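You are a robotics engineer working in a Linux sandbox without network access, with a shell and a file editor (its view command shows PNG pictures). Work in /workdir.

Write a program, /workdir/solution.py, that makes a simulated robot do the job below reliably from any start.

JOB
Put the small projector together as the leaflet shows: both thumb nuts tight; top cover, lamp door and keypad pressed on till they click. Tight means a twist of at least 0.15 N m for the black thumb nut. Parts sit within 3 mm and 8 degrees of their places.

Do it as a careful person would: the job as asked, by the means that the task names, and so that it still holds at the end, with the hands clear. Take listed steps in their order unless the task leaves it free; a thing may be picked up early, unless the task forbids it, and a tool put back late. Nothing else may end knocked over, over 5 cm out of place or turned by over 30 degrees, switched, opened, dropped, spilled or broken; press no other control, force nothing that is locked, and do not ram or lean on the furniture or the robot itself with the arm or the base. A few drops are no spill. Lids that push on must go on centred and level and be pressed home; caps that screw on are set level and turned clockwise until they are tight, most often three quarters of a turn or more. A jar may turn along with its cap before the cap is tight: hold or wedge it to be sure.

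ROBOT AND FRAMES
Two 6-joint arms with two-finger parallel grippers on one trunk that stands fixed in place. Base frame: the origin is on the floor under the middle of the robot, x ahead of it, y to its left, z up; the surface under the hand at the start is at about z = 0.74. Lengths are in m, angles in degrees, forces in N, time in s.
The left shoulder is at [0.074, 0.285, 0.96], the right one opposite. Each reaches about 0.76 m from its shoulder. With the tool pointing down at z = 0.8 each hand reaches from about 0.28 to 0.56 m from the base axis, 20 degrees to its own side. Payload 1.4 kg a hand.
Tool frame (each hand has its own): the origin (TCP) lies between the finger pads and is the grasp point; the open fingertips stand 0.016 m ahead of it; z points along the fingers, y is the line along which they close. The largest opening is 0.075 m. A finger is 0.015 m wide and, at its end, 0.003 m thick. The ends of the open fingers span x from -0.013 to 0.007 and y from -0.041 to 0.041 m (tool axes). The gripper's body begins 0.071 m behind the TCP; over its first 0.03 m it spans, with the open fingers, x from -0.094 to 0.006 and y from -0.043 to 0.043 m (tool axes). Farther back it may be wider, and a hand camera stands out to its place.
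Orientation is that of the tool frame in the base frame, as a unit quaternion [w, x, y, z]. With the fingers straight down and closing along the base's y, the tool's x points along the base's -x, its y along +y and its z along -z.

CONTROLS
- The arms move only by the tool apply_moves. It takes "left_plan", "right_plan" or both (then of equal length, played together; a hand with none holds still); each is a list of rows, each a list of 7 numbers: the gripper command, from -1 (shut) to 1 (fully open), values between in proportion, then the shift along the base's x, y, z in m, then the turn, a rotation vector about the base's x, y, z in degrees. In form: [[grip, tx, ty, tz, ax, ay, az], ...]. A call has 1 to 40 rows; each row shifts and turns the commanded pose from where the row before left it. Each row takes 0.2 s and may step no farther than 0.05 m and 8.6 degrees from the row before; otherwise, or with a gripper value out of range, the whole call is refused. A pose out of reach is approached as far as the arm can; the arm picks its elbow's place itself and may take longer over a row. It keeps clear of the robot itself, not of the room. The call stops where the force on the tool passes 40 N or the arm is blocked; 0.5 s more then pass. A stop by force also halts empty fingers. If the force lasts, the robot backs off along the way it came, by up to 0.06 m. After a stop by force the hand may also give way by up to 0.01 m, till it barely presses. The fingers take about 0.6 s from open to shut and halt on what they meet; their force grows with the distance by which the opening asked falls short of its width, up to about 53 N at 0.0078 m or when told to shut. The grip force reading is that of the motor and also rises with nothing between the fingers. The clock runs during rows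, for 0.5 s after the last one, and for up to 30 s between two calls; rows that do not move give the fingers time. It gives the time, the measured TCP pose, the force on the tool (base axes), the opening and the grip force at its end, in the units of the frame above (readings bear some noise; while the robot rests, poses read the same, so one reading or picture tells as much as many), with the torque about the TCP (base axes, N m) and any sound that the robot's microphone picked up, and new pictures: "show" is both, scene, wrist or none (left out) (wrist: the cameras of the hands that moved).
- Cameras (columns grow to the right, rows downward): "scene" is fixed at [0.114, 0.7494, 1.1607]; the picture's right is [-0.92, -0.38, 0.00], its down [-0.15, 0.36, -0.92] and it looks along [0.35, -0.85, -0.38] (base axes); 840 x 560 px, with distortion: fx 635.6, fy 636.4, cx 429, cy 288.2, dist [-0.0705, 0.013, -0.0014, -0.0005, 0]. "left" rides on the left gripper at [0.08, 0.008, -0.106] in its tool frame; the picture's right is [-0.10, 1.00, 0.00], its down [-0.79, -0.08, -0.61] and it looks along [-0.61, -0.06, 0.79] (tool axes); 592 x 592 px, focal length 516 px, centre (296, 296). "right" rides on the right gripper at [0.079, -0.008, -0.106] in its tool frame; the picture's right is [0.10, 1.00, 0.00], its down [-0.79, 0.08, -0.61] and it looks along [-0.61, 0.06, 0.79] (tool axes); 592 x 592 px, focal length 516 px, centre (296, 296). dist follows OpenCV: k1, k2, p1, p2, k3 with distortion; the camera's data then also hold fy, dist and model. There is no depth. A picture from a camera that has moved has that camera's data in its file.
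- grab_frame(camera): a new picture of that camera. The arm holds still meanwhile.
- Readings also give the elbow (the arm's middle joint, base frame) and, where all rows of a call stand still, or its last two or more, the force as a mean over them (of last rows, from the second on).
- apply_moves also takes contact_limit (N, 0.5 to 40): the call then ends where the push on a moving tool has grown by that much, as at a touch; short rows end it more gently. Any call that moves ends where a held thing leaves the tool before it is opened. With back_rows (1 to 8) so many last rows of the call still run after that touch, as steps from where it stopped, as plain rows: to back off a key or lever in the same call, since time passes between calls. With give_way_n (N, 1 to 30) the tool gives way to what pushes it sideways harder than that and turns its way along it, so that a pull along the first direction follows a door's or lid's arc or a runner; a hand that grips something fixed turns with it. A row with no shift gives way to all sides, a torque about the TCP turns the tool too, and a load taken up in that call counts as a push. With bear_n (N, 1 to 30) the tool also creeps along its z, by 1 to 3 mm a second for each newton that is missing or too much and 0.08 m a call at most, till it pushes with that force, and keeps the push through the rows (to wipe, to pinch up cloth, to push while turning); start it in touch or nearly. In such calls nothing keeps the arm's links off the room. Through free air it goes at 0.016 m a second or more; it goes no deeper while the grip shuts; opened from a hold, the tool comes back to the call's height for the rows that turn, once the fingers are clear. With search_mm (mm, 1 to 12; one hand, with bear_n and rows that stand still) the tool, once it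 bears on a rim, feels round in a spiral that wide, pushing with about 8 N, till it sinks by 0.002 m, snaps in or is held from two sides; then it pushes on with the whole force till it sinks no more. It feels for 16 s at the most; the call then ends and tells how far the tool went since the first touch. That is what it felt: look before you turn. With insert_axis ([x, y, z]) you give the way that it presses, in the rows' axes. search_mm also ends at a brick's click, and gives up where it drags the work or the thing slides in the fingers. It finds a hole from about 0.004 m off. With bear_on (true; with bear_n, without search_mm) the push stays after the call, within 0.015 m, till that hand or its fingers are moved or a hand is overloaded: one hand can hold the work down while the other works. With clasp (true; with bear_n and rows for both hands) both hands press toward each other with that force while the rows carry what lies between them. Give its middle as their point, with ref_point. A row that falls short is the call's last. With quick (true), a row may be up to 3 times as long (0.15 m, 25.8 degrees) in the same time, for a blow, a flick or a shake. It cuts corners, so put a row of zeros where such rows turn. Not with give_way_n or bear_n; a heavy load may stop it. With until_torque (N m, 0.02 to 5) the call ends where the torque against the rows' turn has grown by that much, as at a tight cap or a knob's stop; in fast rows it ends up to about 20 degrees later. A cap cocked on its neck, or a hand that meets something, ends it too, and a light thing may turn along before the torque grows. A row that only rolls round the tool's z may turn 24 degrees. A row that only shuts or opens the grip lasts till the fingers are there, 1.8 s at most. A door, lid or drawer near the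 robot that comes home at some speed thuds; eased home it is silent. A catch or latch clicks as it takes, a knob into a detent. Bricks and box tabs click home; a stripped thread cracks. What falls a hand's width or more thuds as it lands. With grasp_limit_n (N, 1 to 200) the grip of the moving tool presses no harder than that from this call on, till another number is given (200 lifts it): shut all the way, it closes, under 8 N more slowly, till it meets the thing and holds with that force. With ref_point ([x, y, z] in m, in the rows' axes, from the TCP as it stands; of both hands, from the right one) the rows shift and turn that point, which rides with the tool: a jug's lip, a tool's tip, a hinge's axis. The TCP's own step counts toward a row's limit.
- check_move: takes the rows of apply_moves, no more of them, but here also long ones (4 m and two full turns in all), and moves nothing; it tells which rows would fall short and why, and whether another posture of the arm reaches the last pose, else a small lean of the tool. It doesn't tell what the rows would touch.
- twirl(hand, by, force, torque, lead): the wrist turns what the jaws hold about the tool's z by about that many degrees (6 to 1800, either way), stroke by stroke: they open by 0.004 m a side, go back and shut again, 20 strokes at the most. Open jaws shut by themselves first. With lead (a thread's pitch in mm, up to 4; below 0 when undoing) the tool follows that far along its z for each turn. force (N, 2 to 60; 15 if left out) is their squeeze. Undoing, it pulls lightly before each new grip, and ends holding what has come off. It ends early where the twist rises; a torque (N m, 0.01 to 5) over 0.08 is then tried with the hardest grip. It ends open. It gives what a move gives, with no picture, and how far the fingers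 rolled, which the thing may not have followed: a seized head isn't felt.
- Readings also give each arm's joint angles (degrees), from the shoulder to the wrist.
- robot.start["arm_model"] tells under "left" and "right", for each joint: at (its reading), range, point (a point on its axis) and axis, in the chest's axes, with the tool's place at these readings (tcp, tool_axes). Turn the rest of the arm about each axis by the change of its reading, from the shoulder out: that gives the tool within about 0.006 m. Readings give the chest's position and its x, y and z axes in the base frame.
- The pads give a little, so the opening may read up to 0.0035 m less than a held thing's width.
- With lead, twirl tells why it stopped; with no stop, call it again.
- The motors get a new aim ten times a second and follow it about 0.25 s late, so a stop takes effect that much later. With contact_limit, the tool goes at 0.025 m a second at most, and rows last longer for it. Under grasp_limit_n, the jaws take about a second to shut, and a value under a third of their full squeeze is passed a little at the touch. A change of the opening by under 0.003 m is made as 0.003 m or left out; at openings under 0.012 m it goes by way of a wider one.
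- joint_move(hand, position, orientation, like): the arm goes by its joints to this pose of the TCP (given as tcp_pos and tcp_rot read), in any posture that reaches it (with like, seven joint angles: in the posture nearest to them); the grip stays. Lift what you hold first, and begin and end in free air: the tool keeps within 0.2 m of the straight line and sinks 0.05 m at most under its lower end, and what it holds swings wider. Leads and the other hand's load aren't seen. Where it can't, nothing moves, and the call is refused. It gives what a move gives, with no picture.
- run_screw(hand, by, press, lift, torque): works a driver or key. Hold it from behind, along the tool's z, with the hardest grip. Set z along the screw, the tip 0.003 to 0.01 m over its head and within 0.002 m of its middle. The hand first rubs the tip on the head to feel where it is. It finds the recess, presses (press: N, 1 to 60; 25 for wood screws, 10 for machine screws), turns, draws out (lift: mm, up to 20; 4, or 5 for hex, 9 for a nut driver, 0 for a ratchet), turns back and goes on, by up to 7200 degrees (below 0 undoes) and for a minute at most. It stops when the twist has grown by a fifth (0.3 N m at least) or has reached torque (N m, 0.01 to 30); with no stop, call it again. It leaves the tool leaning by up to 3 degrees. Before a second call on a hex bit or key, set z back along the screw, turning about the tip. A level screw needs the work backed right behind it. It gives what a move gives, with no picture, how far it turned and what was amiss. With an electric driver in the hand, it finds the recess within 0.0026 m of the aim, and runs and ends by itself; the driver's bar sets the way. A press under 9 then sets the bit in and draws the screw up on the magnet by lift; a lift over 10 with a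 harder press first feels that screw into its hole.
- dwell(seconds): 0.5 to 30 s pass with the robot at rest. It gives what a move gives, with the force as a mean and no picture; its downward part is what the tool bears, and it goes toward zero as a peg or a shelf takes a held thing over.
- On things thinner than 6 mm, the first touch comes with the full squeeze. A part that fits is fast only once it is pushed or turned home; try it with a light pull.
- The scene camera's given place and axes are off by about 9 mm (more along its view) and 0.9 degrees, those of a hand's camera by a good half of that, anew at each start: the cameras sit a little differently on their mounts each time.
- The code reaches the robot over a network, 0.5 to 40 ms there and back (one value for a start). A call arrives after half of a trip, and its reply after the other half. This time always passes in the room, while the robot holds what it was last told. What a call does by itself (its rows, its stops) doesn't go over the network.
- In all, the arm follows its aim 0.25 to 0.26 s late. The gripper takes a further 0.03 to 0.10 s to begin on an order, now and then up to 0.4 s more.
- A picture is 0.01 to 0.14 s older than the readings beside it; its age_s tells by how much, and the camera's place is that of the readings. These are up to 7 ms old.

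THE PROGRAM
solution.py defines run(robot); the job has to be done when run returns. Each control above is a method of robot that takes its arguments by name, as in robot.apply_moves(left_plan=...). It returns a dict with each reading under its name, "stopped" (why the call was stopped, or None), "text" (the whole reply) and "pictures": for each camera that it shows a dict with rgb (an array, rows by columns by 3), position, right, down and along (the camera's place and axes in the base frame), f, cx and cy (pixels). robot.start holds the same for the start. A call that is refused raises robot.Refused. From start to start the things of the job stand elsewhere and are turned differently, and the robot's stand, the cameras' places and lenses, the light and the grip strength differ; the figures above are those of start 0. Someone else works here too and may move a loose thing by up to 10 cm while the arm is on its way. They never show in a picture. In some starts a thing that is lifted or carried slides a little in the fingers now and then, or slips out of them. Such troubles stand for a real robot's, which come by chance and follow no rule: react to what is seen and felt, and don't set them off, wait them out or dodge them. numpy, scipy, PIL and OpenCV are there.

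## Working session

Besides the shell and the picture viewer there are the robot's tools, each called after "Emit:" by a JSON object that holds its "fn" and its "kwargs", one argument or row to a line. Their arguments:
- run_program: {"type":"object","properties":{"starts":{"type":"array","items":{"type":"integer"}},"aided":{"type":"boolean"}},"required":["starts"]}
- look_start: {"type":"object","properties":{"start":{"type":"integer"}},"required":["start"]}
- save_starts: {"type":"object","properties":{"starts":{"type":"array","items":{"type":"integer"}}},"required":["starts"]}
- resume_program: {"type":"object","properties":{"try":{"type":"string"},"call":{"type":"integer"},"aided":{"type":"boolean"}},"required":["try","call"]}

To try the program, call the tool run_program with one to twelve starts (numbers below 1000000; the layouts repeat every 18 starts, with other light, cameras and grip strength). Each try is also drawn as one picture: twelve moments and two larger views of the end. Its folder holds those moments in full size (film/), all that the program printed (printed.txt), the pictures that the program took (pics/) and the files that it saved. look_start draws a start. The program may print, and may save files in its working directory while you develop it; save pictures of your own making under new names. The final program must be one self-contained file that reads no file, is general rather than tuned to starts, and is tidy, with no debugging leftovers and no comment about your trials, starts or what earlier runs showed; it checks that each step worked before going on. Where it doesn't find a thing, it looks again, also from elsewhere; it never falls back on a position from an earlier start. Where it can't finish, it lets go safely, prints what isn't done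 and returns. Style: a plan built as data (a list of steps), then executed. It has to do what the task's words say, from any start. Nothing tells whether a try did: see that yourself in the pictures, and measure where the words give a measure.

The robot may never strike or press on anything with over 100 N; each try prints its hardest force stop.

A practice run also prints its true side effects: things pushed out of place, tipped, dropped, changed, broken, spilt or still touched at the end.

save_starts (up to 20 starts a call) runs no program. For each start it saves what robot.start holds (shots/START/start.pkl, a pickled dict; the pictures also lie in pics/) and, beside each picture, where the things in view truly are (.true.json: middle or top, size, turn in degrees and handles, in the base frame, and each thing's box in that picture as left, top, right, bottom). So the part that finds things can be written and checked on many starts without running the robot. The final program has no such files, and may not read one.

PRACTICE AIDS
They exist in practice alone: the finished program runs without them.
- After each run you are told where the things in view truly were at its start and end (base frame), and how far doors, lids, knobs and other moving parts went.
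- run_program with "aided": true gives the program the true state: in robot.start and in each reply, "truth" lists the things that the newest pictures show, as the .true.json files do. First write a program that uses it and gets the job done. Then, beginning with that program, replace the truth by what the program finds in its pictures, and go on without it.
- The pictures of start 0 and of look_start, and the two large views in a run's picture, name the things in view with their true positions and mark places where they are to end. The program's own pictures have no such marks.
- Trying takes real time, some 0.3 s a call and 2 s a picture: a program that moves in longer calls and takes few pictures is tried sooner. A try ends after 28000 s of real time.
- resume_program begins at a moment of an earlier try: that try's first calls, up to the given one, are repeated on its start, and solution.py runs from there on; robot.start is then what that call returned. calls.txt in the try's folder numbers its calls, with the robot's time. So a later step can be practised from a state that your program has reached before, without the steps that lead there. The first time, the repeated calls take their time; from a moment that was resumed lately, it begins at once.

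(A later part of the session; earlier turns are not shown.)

```bash
cd /workdir && cat src/d_fit.py src/e_map.py
```

```text
# ------------------------------------------------- fitting models to pictures

TABLE_COLOUR = np.array([92.0, 125.0, 166.0])
SIDE_LIGHT = np.array([0.58, 0.6, 0.64])
TO_OPPONENT = np.array([[1 / 3, 1 / 3, 1 / 3], [1.0, -1.0, 0.0], [0.0, -1.0, 1.0]]).T


def lit(colours, up):
    """Colours of faces whose normals point upward by so much."""
    return colours * (SIDE_LIGHT + (1 - SIDE_LIGHT) * np.clip(up, -0.5, 1)[:, None])


class View:
    """A hand camera's picture, with the camera's pose and the fingers that hide part of it."""

    def __init__(self, picture, camera, fingers=(), gain=None):
        self.f, self.centre = picture["f"], np.array([picture["cx"], picture["cy"]]) - 0.5
        self.camera, self.fingers = camera, list(fingers)
        self.raw = cv2.GaussianBlur(np.asarray(picture["rgb"], np.float32), (0, 0), 0.7)
        self.size = self.raw.shape[1::-1]
        self.gain = self.balance(np.ones(3) if gain is None else gain)
        self.rgb = (self.raw * self.gain).astype(np.float32)
        self.opponent = (self.rgb @ TO_OPPONENT).astype(np.float32)

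    def balance(self, otherwise):
        """Gains that give the bench its usual colour."""
        pixels = self.raw[::4, ::4].reshape(-1, 3) + 1
        r, g, b = pixels.T
        bench = (g > 45) & (r < 0.87 * g) & (r > 0.45 * g) & (b > 1.1 * g) & (b < 1.6 * g)
        if bench.sum() < 400:
            return otherwise
        shades = pixels[bench]
        brighter = shades[:, 1] >= np.percentile(shades[:, 1], 25)
        return TABLE_COLOUR / np.median(shades[brighter], 0)

    def pixels(self, points):
        """Pixels of points given in the camera's frame."""
        return points[:, :2] / np.maximum(points[:, 2:], 1e-3) * self.f + self.centre

    def project(self, points):
        return self.pixels(carry(inv(self.camera), np.atleast_2d(points)))

    def on_level(self, pixels, z):
        ways = np.c_[(np.atleast_2d(pixels) - self.centre) / self.f, np.ones(len(np.atleast_2d(pixels)))]
        ways = ways @ self.camera[:3, :3].T
        reach = (z - self.camera[2, 3]) / np.minimum(ways[:, 2], -0.05)
        return self.camera[:3, 3] + ways * reach[:, None]

    def inside(self, pixels, margin=0.0):
        return np.all((pixels >= margin) & (pixels <= np.array(self.size) - 1 - margin), 1)

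    def sample(self, image, pixels):
        grid = pixels.astype(np.float32)
        return cv2.remap(image, grid[..., 0], grid[..., 1], cv2.INTER_LINEAR, borderMode=cv2.BORDER_REPLICATE)

    def draw(self, pixels, scene):
        """Depth, scene index, face and colour that the scene shows at these pixels."""
        rays = (pixels - self.centre) / self.f
        depth, thing, face = np.full(len(rays), 9.0), np.full(len(rays), -1), np.full(len(rays), -1)
        colour = np.tile(TABLE_COLOUR * 0.88, (len(rays), 1))
        back = inv(self.camera)
        for index, (shape, T) in enumerate(scene):
            faces = shape.cast(back @ T, rays, depth)
            hit = faces >= 0
            thing[hit], face[hit] = index, faces[hit]
            colour[hit] = lit(shape.colours[faces[hit]], shape.normals[faces[hit]] @ T[2, :3])
        return depth, thing, face, colour


class Outline:
    """The points on a thing's edges that a view should show, and what the picture has near them."""

    def __init__(self, view, shape, T, others=(), most=900):
        self.view = view
        local = inv(view.camera) @ T
        e = shape.edge_points
        sight = e[:, :3] - inv(local)[:3, 3]
        front1, front2 = np.sum(sight * e[:, 6:9], 1) < 0, np.sum(sight * e[:, 9:12], 1) < 0
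        rim = front1 != front2
        seen = carry(local, e[:, :3])
        keep = (rim | (front1 & front2 & (e[:, 12] == 0))) & (seen[:, 2] > 0.03) & view.inside(view.pixels(seen), 4)
        keep = np.flatnonzero(keep)
        if len(keep) > 3 * most:
            keep = keep[np.linspace(0, len(keep) - 1, 3 * most).astype(int)]
        e, sight, rim, seen = e[keep], sight[keep], rim[keep], seen[keep]
        across = np.cross(sight, e[:, 3:6])
        across /= np.linalg.norm(across, axis=1)[:, None] + 1e-12
        n1, n2, bevel = e[:, 6:9], e[:, 9:12], e[:, 13:14] * (1 - e[:, 12:13])
        across *= np.where(np.sum(across * (n1 + n2), 1) < 0, -1, 1)[:, None]
        normal = (across @ local[:3, :3].T)[:, :2]
        normal /= np.linalg.norm(normal, axis=1)[:, None] + 1e-12
        spots = view.pixels(seen)
        n = len(spots)
        scene = [(shape, T), *others, *view.fingers]
        probes = np.vstack([spots + normal * step for step in (-0.6, 0.6, -2.0, 2.0)])
        depth, thing, face, colour = (a.reshape(4, n, *a.shape[1:]) for a in view.draw(probes, scene))
        own = (thing == 0) & (shape.owner[face * (thing == 0)] == e[:, 15])
        good = (own[0] | own[1]) & (depth[:2].min(0) > seen[:, 2] - 0.002)
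        good &= ~((thing[2:] > 0) & (depth[2:] < seen[:, 2])).any(0)
        self.inner, self.outer = colour[2] @ TO_OPPONENT, colour[3] @ TO_OPPONENT
        contrast = np.linalg.norm(self.outer - self.inner, axis=1)
        good &= (contrast > 14) & (np.abs(colour[0] - colour[2]).max(1) + np.abs(colour[1] - colour[3]).max(1) < 25)
        nearer = np.where((np.sum(across * n1, 1) < np.sum(across * n2, 1))[:, None], n1, n2)
        points = e[:, :3] - bevel * np.where(rim[:, None], nearer, (n1 + n2) / 2)
        good = np.flatnonzero(good)
        if len(good) > most:
            good = good[np.linspace(0, len(good) - 1, most).astype(int)]
        self.points, self.normal, self.solid = points[good], normal[good], e[good, 15].astype(int)
        self.inner, self.outer = self.inner[good], self.outer[good]
        self.trust = e[good, 14] * np.clip(contrast[good] / 50, 0.3, 1) * np.where(rim[good] | (bevel[good, 0] == 0), 1, 0.4)
        self.spots = view.pixels(carry(local, self.points))

    def __len__(self):
        return len(self.points)

    def search(self, reach):
        """Rates each place within reach pixels across each edge, and keeps the best few."""
        steps = np.arange(-reach - 3, reach + 3.01, 0.5)
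        along = self.normal[:, ::-1] * (-1, 1)
        line = self.spots[:, None] + self.normal[:, None] * steps[:, None]
        shades = sum(self.view.sample(self.view.opponent, line + along[:, None] * k) for k in (-1.2, 0, 1.2)) / 3
        wanted = self.outer - self.inner
        contrast = np.linalg.norm(wanted, axis=1)[:, None]
        level = np.einsum("nsc,nc->ns", shades, wanted / contrast)
        slope = level[:, 4:] - level[:, :-4]
        before, after = shades[:, 1:-11], shades[:, 11:-1]
        step = after - before
        rise = level[:, 11:-1] - level[:, 1:-11]
        likeness = np.clip(rise / (np.linalg.norm(step, axis=2) + 2), 0, 1) ** 2
        weights = np.array([0.5, 1.0, 1.0])
        off = sum(np.sum(((found - due[:, None]) * weights) ** 2, 2) for found, due in ((before, self.inner), (after, self.outer)))
        middle = slope[:, 4:-4]
        quality = np.clip(middle / (0.3 * contrast + 3), 0, 1) * likeness / (1 + off / 60 ** 2)
        left, right = slope[:, 3:-5], slope[:, 5:-3]
        quality *= (middle >= left) & (middle > right)
        best = np.argsort(-quality, 1)[:, :4]
        pick = lambda a: np.take_along_axis(a, best, 1)
        bend = np.minimum(pick(left + right - 2 * middle), -1e-6)
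        self.found = steps[6:-6][best] + np.clip(0.25 * pick(left - right) / bend, -0.25, 0.25)
        self.quality = pick(quality)

    def misses(self, local, spread):
        """For a pose in the camera: pixels to the matching edges, their weights, the points, the slopes."""
        seen = carry(local, self.points)
        moved = np.sum((self.view.pixels(seen) - self.spots) * self.normal, 1)
        miss = self.found - moved[:, None]
        weight = self.quality / (1 + (miss / spread) ** 2) ** 2
        best = weight.argmax(1)
        rows = np.arange(len(best))
        slopes = np.c_[self.normal, -np.sum(self.normal * seen[:, :2], 1) / seen[:, 2]] * (self.view.f / seen[:, 2:])
        return miss[rows, best], weight[rows, best] * self.trust, seen, slopes

    def best_shift(self, reach):
        """The shift in the picture that puts the most points on edges."""
        grid = np.mgrid[-reach:reach + 1, -reach:reach + 1].reshape(2, -1).T
        grid = grid[np.hypot(*grid.T) <= reach]
        steps = np.arange(-reach, reach + 1)
        table = (self.quality[:, :, None] / (1 + ((self.found[:, :, None] - steps) / 2.0) ** 2)).max(1)
        index = np.rint(self.normal @ grid.T).astype(int) + reach
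        votes = self.trust @ np.take_along_axis(table, index, 1)
        return grid[np.argmax(votes * (1 - 0.1 * np.sum(grid ** 2, 1) / reach ** 2))]


class Fit:
    """A fitted pose, with the share of edge points that matched and the information of the picture."""

    def __init__(self, T, share=0.0, count=0, information=None):
        self.T, self.share, self.count = T, share, count
        self.information = np.zeros((6, 6)) if information is None else information


def twist(T, reference):
    """Shift (mm) and turn (degrees) that take the reference pose to T."""
    return np.r_[(T[:3, 3] - reference[:3, 3]) * 1000, turn_of(T[:3, :3] @ reference[:3, :3].T)]


def twisted(T, by):
    return pose(T[:3, 3] + by[:3] / 1000, turn(by[3:]) @ T[:3, :3])


def belief(shift, turning, axes=np.eye(3)):
    """Information matrix of spreads in mm and degrees along and about the given axes."""
    spreads = np.r_[np.ones(3) * shift, np.ones(3) * turning]
    frame = np.kron(np.eye(2), axes)
    return frame @ np.diag(spreads ** -2.0) @ frame.T


def fit_pose(view, shape, T, prior, others=(), reach=14, expected=None):
    """Moves a thing's model from pose T onto its edges in the picture."""
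    expected = T if expected is None else expected
    back, R = inv(view.camera), view.camera[:3, :3]
    result = Fit(T)
    for span, spreads in ((reach, (5, 4, 3, 3, 2)), (7, (3, 2, 2, 1.5)), (4, (1.5, 1, 1, 1))):
        if span > reach:
            continue
        outline = Outline(view, shape, T, others)
        if len(outline) < 12:
            return Fit(T)
        outline.search(span)
        if span > 7:
            shift = outline.best_shift(span)
            depth = carry(back @ T, outline.points)[:, 2].mean()
            T = shifted(T, R @ np.r_[shift * depth / view.f, 0])
        noise = 0.5 * np.sqrt(max(1.0, outline.trust.sum() / 25))
        for spread in spreads:
            miss, weight, seen, slopes = outline.misses(back @ T, spread)
            slopes = slopes @ R.T
            arms = carry(view.camera, seen) - T[:3, 3]
            J = np.c_[slopes / 1000, np.radians(np.cross(arms, slopes))]
            information = (J.T * weight) @ J / noise ** 2
            pull = (J.T * weight) @ miss / noise ** 2 - prior @ twist(T, expected)
            T = twisted(T, np.linalg.solve(information + prior, pull))
        miss, weight = outline.misses(back @ T, 2.5)[:2]
        matched = np.clip(weight / outline.trust / 0.35, 0, 1) * (np.abs(miss) < 1.8)
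        result = Fit(T, float(matched @ outline.trust / outline.trust.sum()), len(outline), information)
    return result



# ------------------------------- where things are, and how the arms are misread

BENCH = 0.74
RESTING = np.array([1, 1, 0.0, 0, 0, 1])


def lever(T, point):
    """Turns a twist about a pose's origin into the same twist about another point."""
    x, y, z = np.radians(point - T[:3, 3]) * 1000
    M = np.eye(6)
    M[:3, 3:] = [[0, z, -y], [-z, 0, x], [y, -x, 0]]
    return M


def axes_of(T):
    return np.kron(np.eye(2), T[:3, :3])


class Thing:
    """One thing of the job. It stands on the bench, or rides with a hand or another thing."""

    def __init__(self, name, kind, slot):
        self.name, self.kind, self.slot, self.shape = name, KINDS[kind], slot, KINDS[kind].shape
        self.sort, self.parent, self.local, self.last, self.fitted = kind, None, None, None, False

    @property
    def T(self):
        return self.local if self.parent is None else self.parent.T @ self.local

    @property
    def known(self):
        return self.local is not None

    @property
    def middle(self):
        return carry(self.T, self.kind.middle)

    def rides_with(self, other):
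        return self.parent is other or isinstance(self.parent, Thing) and self.parent.rides_with(other)

    def slopes(self, size):
        """How the pose follows the map's numbers."""
        H = np.zeros((6, size))
        if self.parent is not None:
            H = lever(self.parent.T, self.T[:3, 3]) @ self.parent.slopes(size)
        H[:, self.slot] = np.eye(6) if self.parent is None else axes_of(self.parent.T)
        return H

    def correct(self, by):
        self.local = twisted(self.local, by)


class Calibration:
    """Takes an arm's readings to the true poses of its camera and its fingers.

    The numbers are: six joint offsets, the wrist's sag, the shoulder's shift and tilt, the twist of
    the camera's mount, and a further twist that holds only near the present pose."""

    SPREADS = np.r_[2, 2, 2, 3.5, 2, 2, 1.0, 6, 6, 6, 0.4, 0.4, 5, 5, 5, 0.4, 0.4, 0.4, 0.9, 0.9, 0.9, 0.15, 0.15, 0.15]

    def __init__(self, side, mount, slot):
        self.side, self.mount, self.slot = side, mount, slot
        self.numbers = np.zeros(len(self.SPREADS))
        self.fingers = inv(mount)
        self.read = self.viewed = self.cached = None

    def camera(self, read, numbers=None):
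        x = self.numbers if numbers is None else numbers
        q = joints_of(self.side, read)
        true = q + x[:6]
        true[3] += x[6] * np.hypot(read[0, 2], read[1, 2])
        root = pose(shoulder(self.side))
        base = twisted(root, np.r_[x[7:12], 0]) @ inv(root)
        mount = self.mount @ twisted(np.eye(4), x[12:18] + x[18:])
        return base @ tool_of(self.side, true) @ inv(tool_of(self.side, q)) @ read @ mount

    def reading_for(self, T):
        """The pose that the arm reads when its fingers truly are at T."""
        read = T
        for _ in range(3):
            read = read @ inv(self.camera(read) @ self.fingers) @ T
            read = pose(read[:3, 3], turn(turn_of(read)))
        return read

    def set_reading(self, read):
        self.read, self.cached = read, None
        self.T = self.camera(read) @ self.fingers

    def slopes(self, size):
        if self.cached is None:
            steps = np.eye(len(self.numbers)) * 0.01
            moved = [self.camera(self.read, self.numbers + step) @ self.fingers for step in steps]
            self.cached = np.array([twist(T, self.T) for T in moved]).T / 0.01
        H = np.zeros((6, size))
        H[:, self.slot] = self.cached
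        return H

    def correct(self, by):
        self.numbers = self.numbers + by
        self.T = self.camera(self.read) @ self.fingers


class Map:
    """A Kalman filter over the poses of all things and the calibrations of both arms."""

    def __init__(self, mounts):
        count = len(Calibration.SPREADS)
        self.eyes = {hand: Calibration(SIDES[hand], mount, slice(k * count, (k + 1) * count))
                     for k, (hand, mount) in enumerate(mounts.items())}
        names = [(name, name) for name in KINDS if name not in ("spacer", "nut")]
        names += [(f"{kind} {k}", kind) for kind in ("spacer", "nut") for k in (1, 2)]
        self.things = {name: Thing(name, kind, slice(2 * count + 6 * k, 2 * count + 6 * k + 6))
                       for k, (name, kind) in enumerate(names)}
        self.P = np.diag(np.r_[Calibration.SPREADS, Calibration.SPREADS, np.ones(6 * len(names))] ** 2)

    def __getitem__(self, name):
        return self.things[name]

    def known(self, *without):
        return [t for t in self.things.values() if t.known and t not in without]

    def put(self, thing, T, spreads, parent=None):
        """Sets a thing's pose anew, with spreads along and about its parent's axes."""
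        thing.parent, thing.local = parent, T if parent is None else inv(parent.T) @ T
        self.P[thing.slot], self.P[:, thing.slot] = 0, 0
        self.loosen(thing, np.maximum(spreads, 0.1))

    def put_turned(self, thing, T):
        """Gives a thing another of the poses in which it looks the same."""
        thing.local = thing.local @ inv(thing.T) @ T

    def loosen(self, thing, spreads):
        self.P[thing.slot, thing.slot] += np.diag(np.asarray(spreads, float) ** 2)

    def attend(self, view):
        """Makes a view the present one of its camera; what held only near the last one fades."""
        eye = view.eye
        eye.set_reading(view.read)
        if eye.viewed is not None:
            distance, angle = gap_between(eye.viewed, view.read)
            kept = 0.9 * np.exp(-distance / 0.1 - angle / 40)
            part = np.arange(eye.slot.stop - 6, eye.slot.stop)
            self.P[part] *= kept
            self.P[:, part] *= kept
            self.P[part, part] += (1 - kept ** 2) * Calibration.SPREADS[-6:] ** 2
            eye.correct(np.r_[np.zeros(len(eye.numbers) - 6), (kept - 1) * eye.numbers[-6:]])
        eye.viewed = view.read
        self.aim(view)

    def aim(self, view):
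        view.camera = view.eye.T @ inv(view.eye.fingers)
        view.fingers = [(view.mask, view.eye.T)]

    def in_sight(self, view):
        """The things that may show in a view."""
        shown = []
        for thing in self.known():
            x, y, z = carry(inv(view.camera), thing.middle)
            if max(abs(x), abs(y)) < 0.6 * z + 0.6 * length(thing.kind.size):
                shown.append(thing)
        return shown

    def others(self, view, thing):
        return [(other.shape, other.T) for other in self.in_sight(view) if other is not thing]

    def doubt(self, view, thing):
        """Slopes and covariance of a thing's pose as the view's camera would see it."""
        size = len(self.P)
        H = thing.slopes(size) - lever(view.eye.T, thing.T[:3, 3]) @ view.eye.slopes(size)
        return H, H @ self.P @ H.T + np.eye(6) * 0.03 ** 2

    def match(self, view, thing, start=None, slack=None):
        """Fits a thing to the picture, as far from where it is expected as the doubt allows."""
        H, S = self.doubt(view, thing)
        if slack is not None:
            S = S + (H[:, thing.slot] * np.square(slack)) @ H[:, thing.slot].T
        if start is None:
            distance = max(0.1, length(thing.middle - view.camera[:3, 3]))
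            spread = np.sqrt(np.diag(S)[:3].max()) / 1000 + np.radians(np.sqrt(np.diag(S)[3:].max())) * length(thing.kind.size) / 3
            reach = int(np.clip(3 * spread / distance * view.f, 7, 70))
        else:
            reach = 12
        others = self.others(view, thing)
        fit = fit_pose(view, thing.shape, thing.T if start is None else start, np.linalg.inv(S), others, reach, thing.T)
        if reach > 20:
            fit = fit_pose(view, thing.shape, fit.T, np.linalg.inv(S), others, 10, thing.T)
        change = twist(fit.T, thing.T)
        fit.surprise, fit.doubt = float(change @ np.linalg.solve(S, change)), S
        return fit

    def learn(self, view, thing, fit):
        """Takes a fit into the map."""
        H, S = self.doubt(view, thing)
        pull = (fit.information + np.linalg.inv(fit.doubt)) @ twist(fit.T, thing.T)
        gain = self.P @ H.T @ np.linalg.inv(np.eye(6) + fit.information @ S)
        change = gain @ pull
        self.P -= gain @ fit.information @ H @ self.P
        self.P = (self.P + self.P.T) / 2
        for item in [*self.eyes.values(), *self.known()]:
            item.correct(change[item.slot])
        self.aim(view)

    def observe(self, view, thing, slack=None):
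        """Looks for a thing where it should be, or within some slack of that, and learns from it if it is there."""
        fit = self.match(view, thing, slack=slack)
        fit.good = fit.count >= 25 and fit.surprise < 35 and fit.share >= (0.5 if slack is None else 0.6)
        if fit.good:
            if slack is not None:
                self.loosen(thing, slack)
            self.learn(view, thing, fit)
        return fit
```

```bash
cd /workdir && cat src/f_room.py src/g_arm.py
```

```text
# ------------------------------------------------------------ room for the hand

FULL_OPENING = 0.075
MARGINS = (1, 2, 3, 4, 6, 9)
SQUEEZE_COST = {0: np.inf, 1: 7.0, 2: 2.2, 3: 0.9, 4: 0.4, 6: 0.15, 9: 0.0}
CAMERA_SPOT = np.array([0.082, 0.0, -0.109])


def hand_points():
    """Points on the fingers (y as of a shut hand) and on the rail and the camera, with room to spare."""
    sections = np.array(FINGER_SECTIONS)[::-1]
    finger = []
    for z in [*np.arange(16, -30, -3.0), *np.arange(-32, -65, -6.0)]:
        x0, x1, y0, y1 = (np.interp(z, sections[:, 0], column) for column in sections[:, 1:].T)
        step = 3.0 if z > -30 else 6.0
        finger += [(x, y1, z) for x in np.linspace(x0, x1, int((x1 - x0) / step) + 2)]
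        finger += [(x, y, z) for x in (x0, x1) for y in np.linspace(y0, y1, int((y1 - y0) / step) + 2)[:-1]]
    rail = [(x, y, z) for x in range(-102, 23, 8) for y in range(-72, 73, 8) for z in (-56, -90) if z == -56 or x > 10]
    ball = np.mgrid[-3:4, -3:4, -3:4].reshape(3, -1).T
    ball = ball[np.abs(ball).max(1) == 3]
    camera = ball / np.linalg.norm(ball, axis=1)[:, None] * 21 + CAMERA_SPOT * 1000
    return np.array(finger) / 1000, np.vstack([rail, camera]) / 1000


FINGER_POINTS, BODY_POINTS = hand_points()


def gripper_points(opening):
    finger = FINGER_POINTS + (0, opening / 2, 0)
    return np.vstack([finger, finger * (1, -1, 1), BODY_POINTS])


def box_points(shape, step=0.02):
    """Points throughout the box round a shape."""
    lines = [np.linspace(a, b, int((b - a) / step) + 2) for a, b in zip(shape.low, shape.high)]
    return np.stack(np.meshgrid(*lines), -1).reshape(-1, 3)


def disc(radius):
    return cv2.getStructuringElement(cv2.MORPH_ELLIPSE, (2 * radius + 1, 2 * radius + 1))


class Relief:
    """The heights of a scene in cells of 1 mm, widened by each of the margins and, for travel, by more."""

    def __init__(self, scene, ground=BENCH):
        tops = []
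        for shape, T in scene:
            tops += np.split(carry(T, shape.corners), shape.starts[1:])
        everything = np.vstack(tops + [[(0.4, 0, 0)]] * (not tops))[:, :2]
        self.corner = everything.min(0) - 0.03
        self.size = np.ceil((everything.max(0) + 0.03 - self.corner) * 1000).astype(int)
        heights = np.full(self.size[::-1], ground, np.float32)
        for top in sorted(tops, key=lambda top: top[:, 2].max()):
            outline = cv2.convexHull(np.rint((top[:, :2] - self.corner) * 16000).astype(np.int32))
            cv2.fillConvexPoly(heights, outline, float(top[:, 2].max()), shift=4)
        self.layers = []
        for margin in range(1, MARGINS[-1] + 1):
            if margin in MARGINS:
                self.layers.append(heights)
            heights = cv2.dilate(heights, cv2.getStructuringElement(cv2.MORPH_CROSS if margin % 2 else cv2.MORPH_RECT, (3, 3)))
        self.wide, self.top = cv2.dilate(heights, np.ones((25, 25), np.uint8)), float(heights.max())

    def cells(self, points):
        x, y = np.clip(np.rint((points[:, :2] - self.corner) * 1000).astype(int), 0, self.size - 1).T
        return y, x

    def clearance(self, points):
        """About how many mm the points keep from the scene, also while they rise straight up."""
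        points = points[points[:, 2] < self.top + 0.003]
        cells, passed = self.cells(points), 0
        for margin, layer in zip(MARGINS, self.layers):
            if np.any(points[:, 2] < layer[cells] + min(margin, 6) * 0.00025):
                break
            passed = margin
        return passed

    def rise(self, points):
        """How far the points must rise to be above all that is near them."""
        return float(np.max(self.wide[self.cells(points)] - points[:, 2]))


class Bench:
    """A grid that tells where the pictures have shown the bare bench."""

    CELL, CORNER, SIZE = 0.004, np.array([0.1, -0.9]), (230, 450)

    def __init__(self):
        self.points = self.CORNER + np.moveaxis(np.indices(self.SIZE), 0, -1) * self.CELL
        self.bare = np.zeros(self.SIZE, np.uint8)

    def cells(self, points):
        index = np.clip(np.rint((points[..., :2] - self.CORNER) / self.CELL).astype(int), 0, np.array(self.SIZE) - 1)
        return index[..., 0], index[..., 1]

    def covered(self, scene):
        grid = np.zeros(self.SIZE, np.uint8)
        for shape, T in scene:
            x, y = self.cells(carry(T, shape.corners))
            cv2.fillConvexPoly(grid, cv2.convexHull(np.c_[y, x].astype(np.int32)), 1)
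        return grid

    def room(self, scene=()):
        """For each cell, how far it is from the bench's edge and from these things."""
        free = cv2.morphologyEx(self.bare, cv2.MORPH_CLOSE, disc(8)) & (1 - self.covered(scene))
        return cv2.distanceTransform(np.pad(free, 1), cv2.DIST_L2, 5)[1:-1, 1:-1] * self.CELL


# ---------------------------------------------------------------- the arms

LONGEST, HEADROOM = 0.513, 0.018
SLACK = np.array([0.7, 0.7, 0.7, 0.7, 0.8, 0.9])


class Trouble(Exception):
    """A step did not go as it should."""


class Lost(Trouble):
    """A thing is not where it was taken to be."""

    def __init__(self, thing):
        super().__init__(f"the {thing.kind.title} is not where it was")
        self.thing = thing


def tool_turn(yaw, tilt=0.0):
    """The tool pointing down, its camera behind it, and tilted ahead in the direction of yaw."""
    return rz(yaw) @ ry(-tilt) @ DOWN


def camera_pose(picture):
    axes = np.array([picture[name] for name in ("right", "down", "along")]).T
    return pose(picture["position"], Rotation.from_matrix(axes).as_matrix())


def tool_pose(reply, hand):
    w, x, y, z = reply[hand + "_tcp_rot"]
    return pose(reply[hand + "_tcp_pos"], Rotation.from_quat([x, y, z, w]).as_matrix())


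class Arm:
    """Moves one hand to true poses, and takes its pictures."""

    def __init__(self, robot, hand, world):
        self.robot, self.hand, self.side, self.world = robot, hand, SIDES[hand], world
        self.eye, self.gain, self.held = world.eyes[hand], None, None
        self.take_in(robot.start)
        self.aim, self.bias, self.grip = self.read, np.zeros(6), FULL_OPENING

    def take_in(self, reply):
        self.reply, self.read = reply, tool_pose(reply, self.hand)
        self.opening = reply[self.hand + "_opening"]
        self.eye.set_reading(self.read)

    @property
    def T(self):
        return self.eye.T

    def play(self, path, hold=0, pace=1.0, **options):
        """Runs through poses as the arm reads them; tells why it stopped early, if it did."""
        rows, A = [], self.aim
        grip = float(np.clip(2 * self.grip / FULL_OPENING - 1, -1, 1))
        for B in path:
            shift, turning = B[:3, 3] - A[:3, 3], turn_of(B[:3, :3] @ A[:3, :3].T)
            n = int(np.ceil(max(1, length(shift) / 0.049 / pace, length(turning) / 8.5 / pace)))
            rows += [[grip, *(shift / n).tolist(), *(turning / n).tolist()]] * n
            A = B
        rows += [[grip, 0, 0, 0, 0, 0, 0]] * hold
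        self.aim = A
        for first in range(0, len(rows), 40):
            self.take_in(self.robot.apply_moves(**{self.hand + "_plan": rows[first:first + 40]}, **options))
            why = self.reply["stopped"] or next((text for key, text in self.reply.items() if "out of reach" in key), None)
            if why:
                self.resync()
                return why
        return None

    def move(self, path, **options):
        why = self.play(path, **options)
        if why:
            raise Trouble(why)

    def resync(self):
        self.aim, self.bias = self.read, np.zeros(6)

    def aim_for(self, T):
        return twisted(self.eye.reading_for(T), self.bias)

    def go(self, T, **options):
        """Straight to a true pose."""
        self.move([self.aim_for(T)], **options)

    def set_grip(self, opening, **options):
        self.grip = opening
        self.move([], hold=1, **options)

    def path_between(self, A, B, level, step):
        """Poses from above A to above B at a height of the tool's centre, the joints turning evenly."""
        ends = [raised(E, max(0.0, level - E[2, 3])) for E in (A, B)]
        first, last = (posture_of(self.side, E) for E in ends)
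        n = int(np.ceil(max(1, np.abs(first - last)[[0, 3, 4, 5]].max() / 160 / step, gap_between(*ends)[0] / step)))
        path = []
        for t in np.linspace(0, 1, n + 1):
            posture = first + (last - first) * t
            posture[2] += max(0.0, level - pose_of(self.side, posture)[2, 3])
            posture[1] = min(posture[1], np.sqrt(LONGEST ** 2 - posture[2] ** 2))
            path.append(pose_of(self.side, posture))
        return path

    def outline(self, opening=None):
        """Points on the hand and on what it holds, in the tool's frame."""
        points = gripper_points(max(self.opening, self.grip) if opening is None else opening)[::4]
        if self.held is None:
            return points
        return np.vstack([points, carry(self.held.local, box_points(self.held.shape))])

    def relief(self, *without):
        return Relief([(t.shape, t.T) for t in self.world.known(*without) if not t.rides_with(self.eye)])

    def above(self, T, opening=None, spare=0.006):
        """The pose T, raised until the hand and its load are above all that is near."""
        return raised(T, max(0.0, self.relief().rise(carry(T, self.outline(opening))) + spare))

    def safe_level(self, T):
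        """The lowest height of the tool's centre at which it passes over everything on its way to T."""
        relief, points, level = self.relief(), self.outline(), min(self.T[2, 3], T[2, 3])
        for P in self.path_between(self.T, T, level, 0.012):
            level = max(level, P[2, 3] + relief.rise(carry(P, points)) + HEADROOM)
        return level

    def travel(self, T, level=0.0):
        """To a true pose, over all that is known and no lower than level."""
        level = max(level, self.safe_level(T))
        sag = self.aim[2, 3] - self.read[2, 3]
        self.bias = np.array([0, 0, 1000 * max(sag, 0.0) * (self.held is not None), 0, 0, 0])
        goal = self.aim_for(T)
        level += max(goal[2, 3] - T[2, 3], self.aim[2, 3] - self.T[2, 3])
        path = self.path_between(self.aim, goal, level, 0.04)
        if path[0][2, 3] > self.aim[2, 3] + 0.005:
            path.insert(0, path[0])
        if path[-1][2, 3] > goal[2, 3] + 0.015:
            path += [path[-1], raised(goal, 0.01)]
        self.move(path + [goal])

    def miss(self, T):
        return twist(self.eye.reading_for(T), self.read)

    def descend(self, T, pace=0.2):
        """Straight down to a pose, making up for what friction holds back."""
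        self.go(T, pace=pace)
        lag = self.miss(T)[2]
        if lag < -1.2:
            self.bias[2] += max(lag, -5.0)
            self.go(T, pace=pace)

    def settle(self, T, tolerance, tries=6):
        """Comes down to a pose, every joint from the same side each time, and trims the aim until it is met."""
        for _ in range(tries):
            goal = self.aim_for(T)
            q = joints_of(self.side, goal)
            up = joints_of(self.side, raised(goal, 0.002)) - q
            away = up + np.where(up < -0.02, -1, 1) * SLACK
            run_in = [tool_of(self.side, q + away * share) @ inv(tool_of(self.side, q)) @ goal for share in (1, 1, 0.6, 0.25)]
            self.move(run_in + [goal])
            miss = self.miss(T)
            if length(miss[:2]) < tolerance and abs(miss[2]) < 1.5 + tolerance and length(miss[3:]) < 0.2 + 0.6 * tolerance:
                return
            self.bias += miss * (1.0 if length(miss[:3]) > 1.5 else 0.7)

    def look(self):
        picture = self.robot.grab_frame(camera=self.hand)["pictures"][self.hand]
        view = View(picture, np.eye(4), gain=self.gain)
        self.gain = view.gain
        view.eye, view.read = self.eye, camera_pose(picture) @ inv(self.eye.mount)
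        view.mask = gripper_shape(self.opening, 0.8)
        self.world.attend(view)
        return view

    def find_fingers(self, view):
        """Learns from a picture of the open hand where the fingers are before the camera."""
        shape, due = gripper_shape(self.opening), view.camera @ inv(self.eye.mount)
        view.fingers, fits = [], []
        for nearer in (-0.008, 0, 0.008):
            fit = fit_pose(view, shape, shifted(due, view.camera[:3, 2] * nearer), belief(6, 0.4), (), 45, due)
            fits.append(fit_pose(view, shape, fit.T, belief(6, 0.4), (), 10, due))
        best = max(fits, key=lambda fit: fit.share)
        return best.share, inv(view.camera) @ best.T
```

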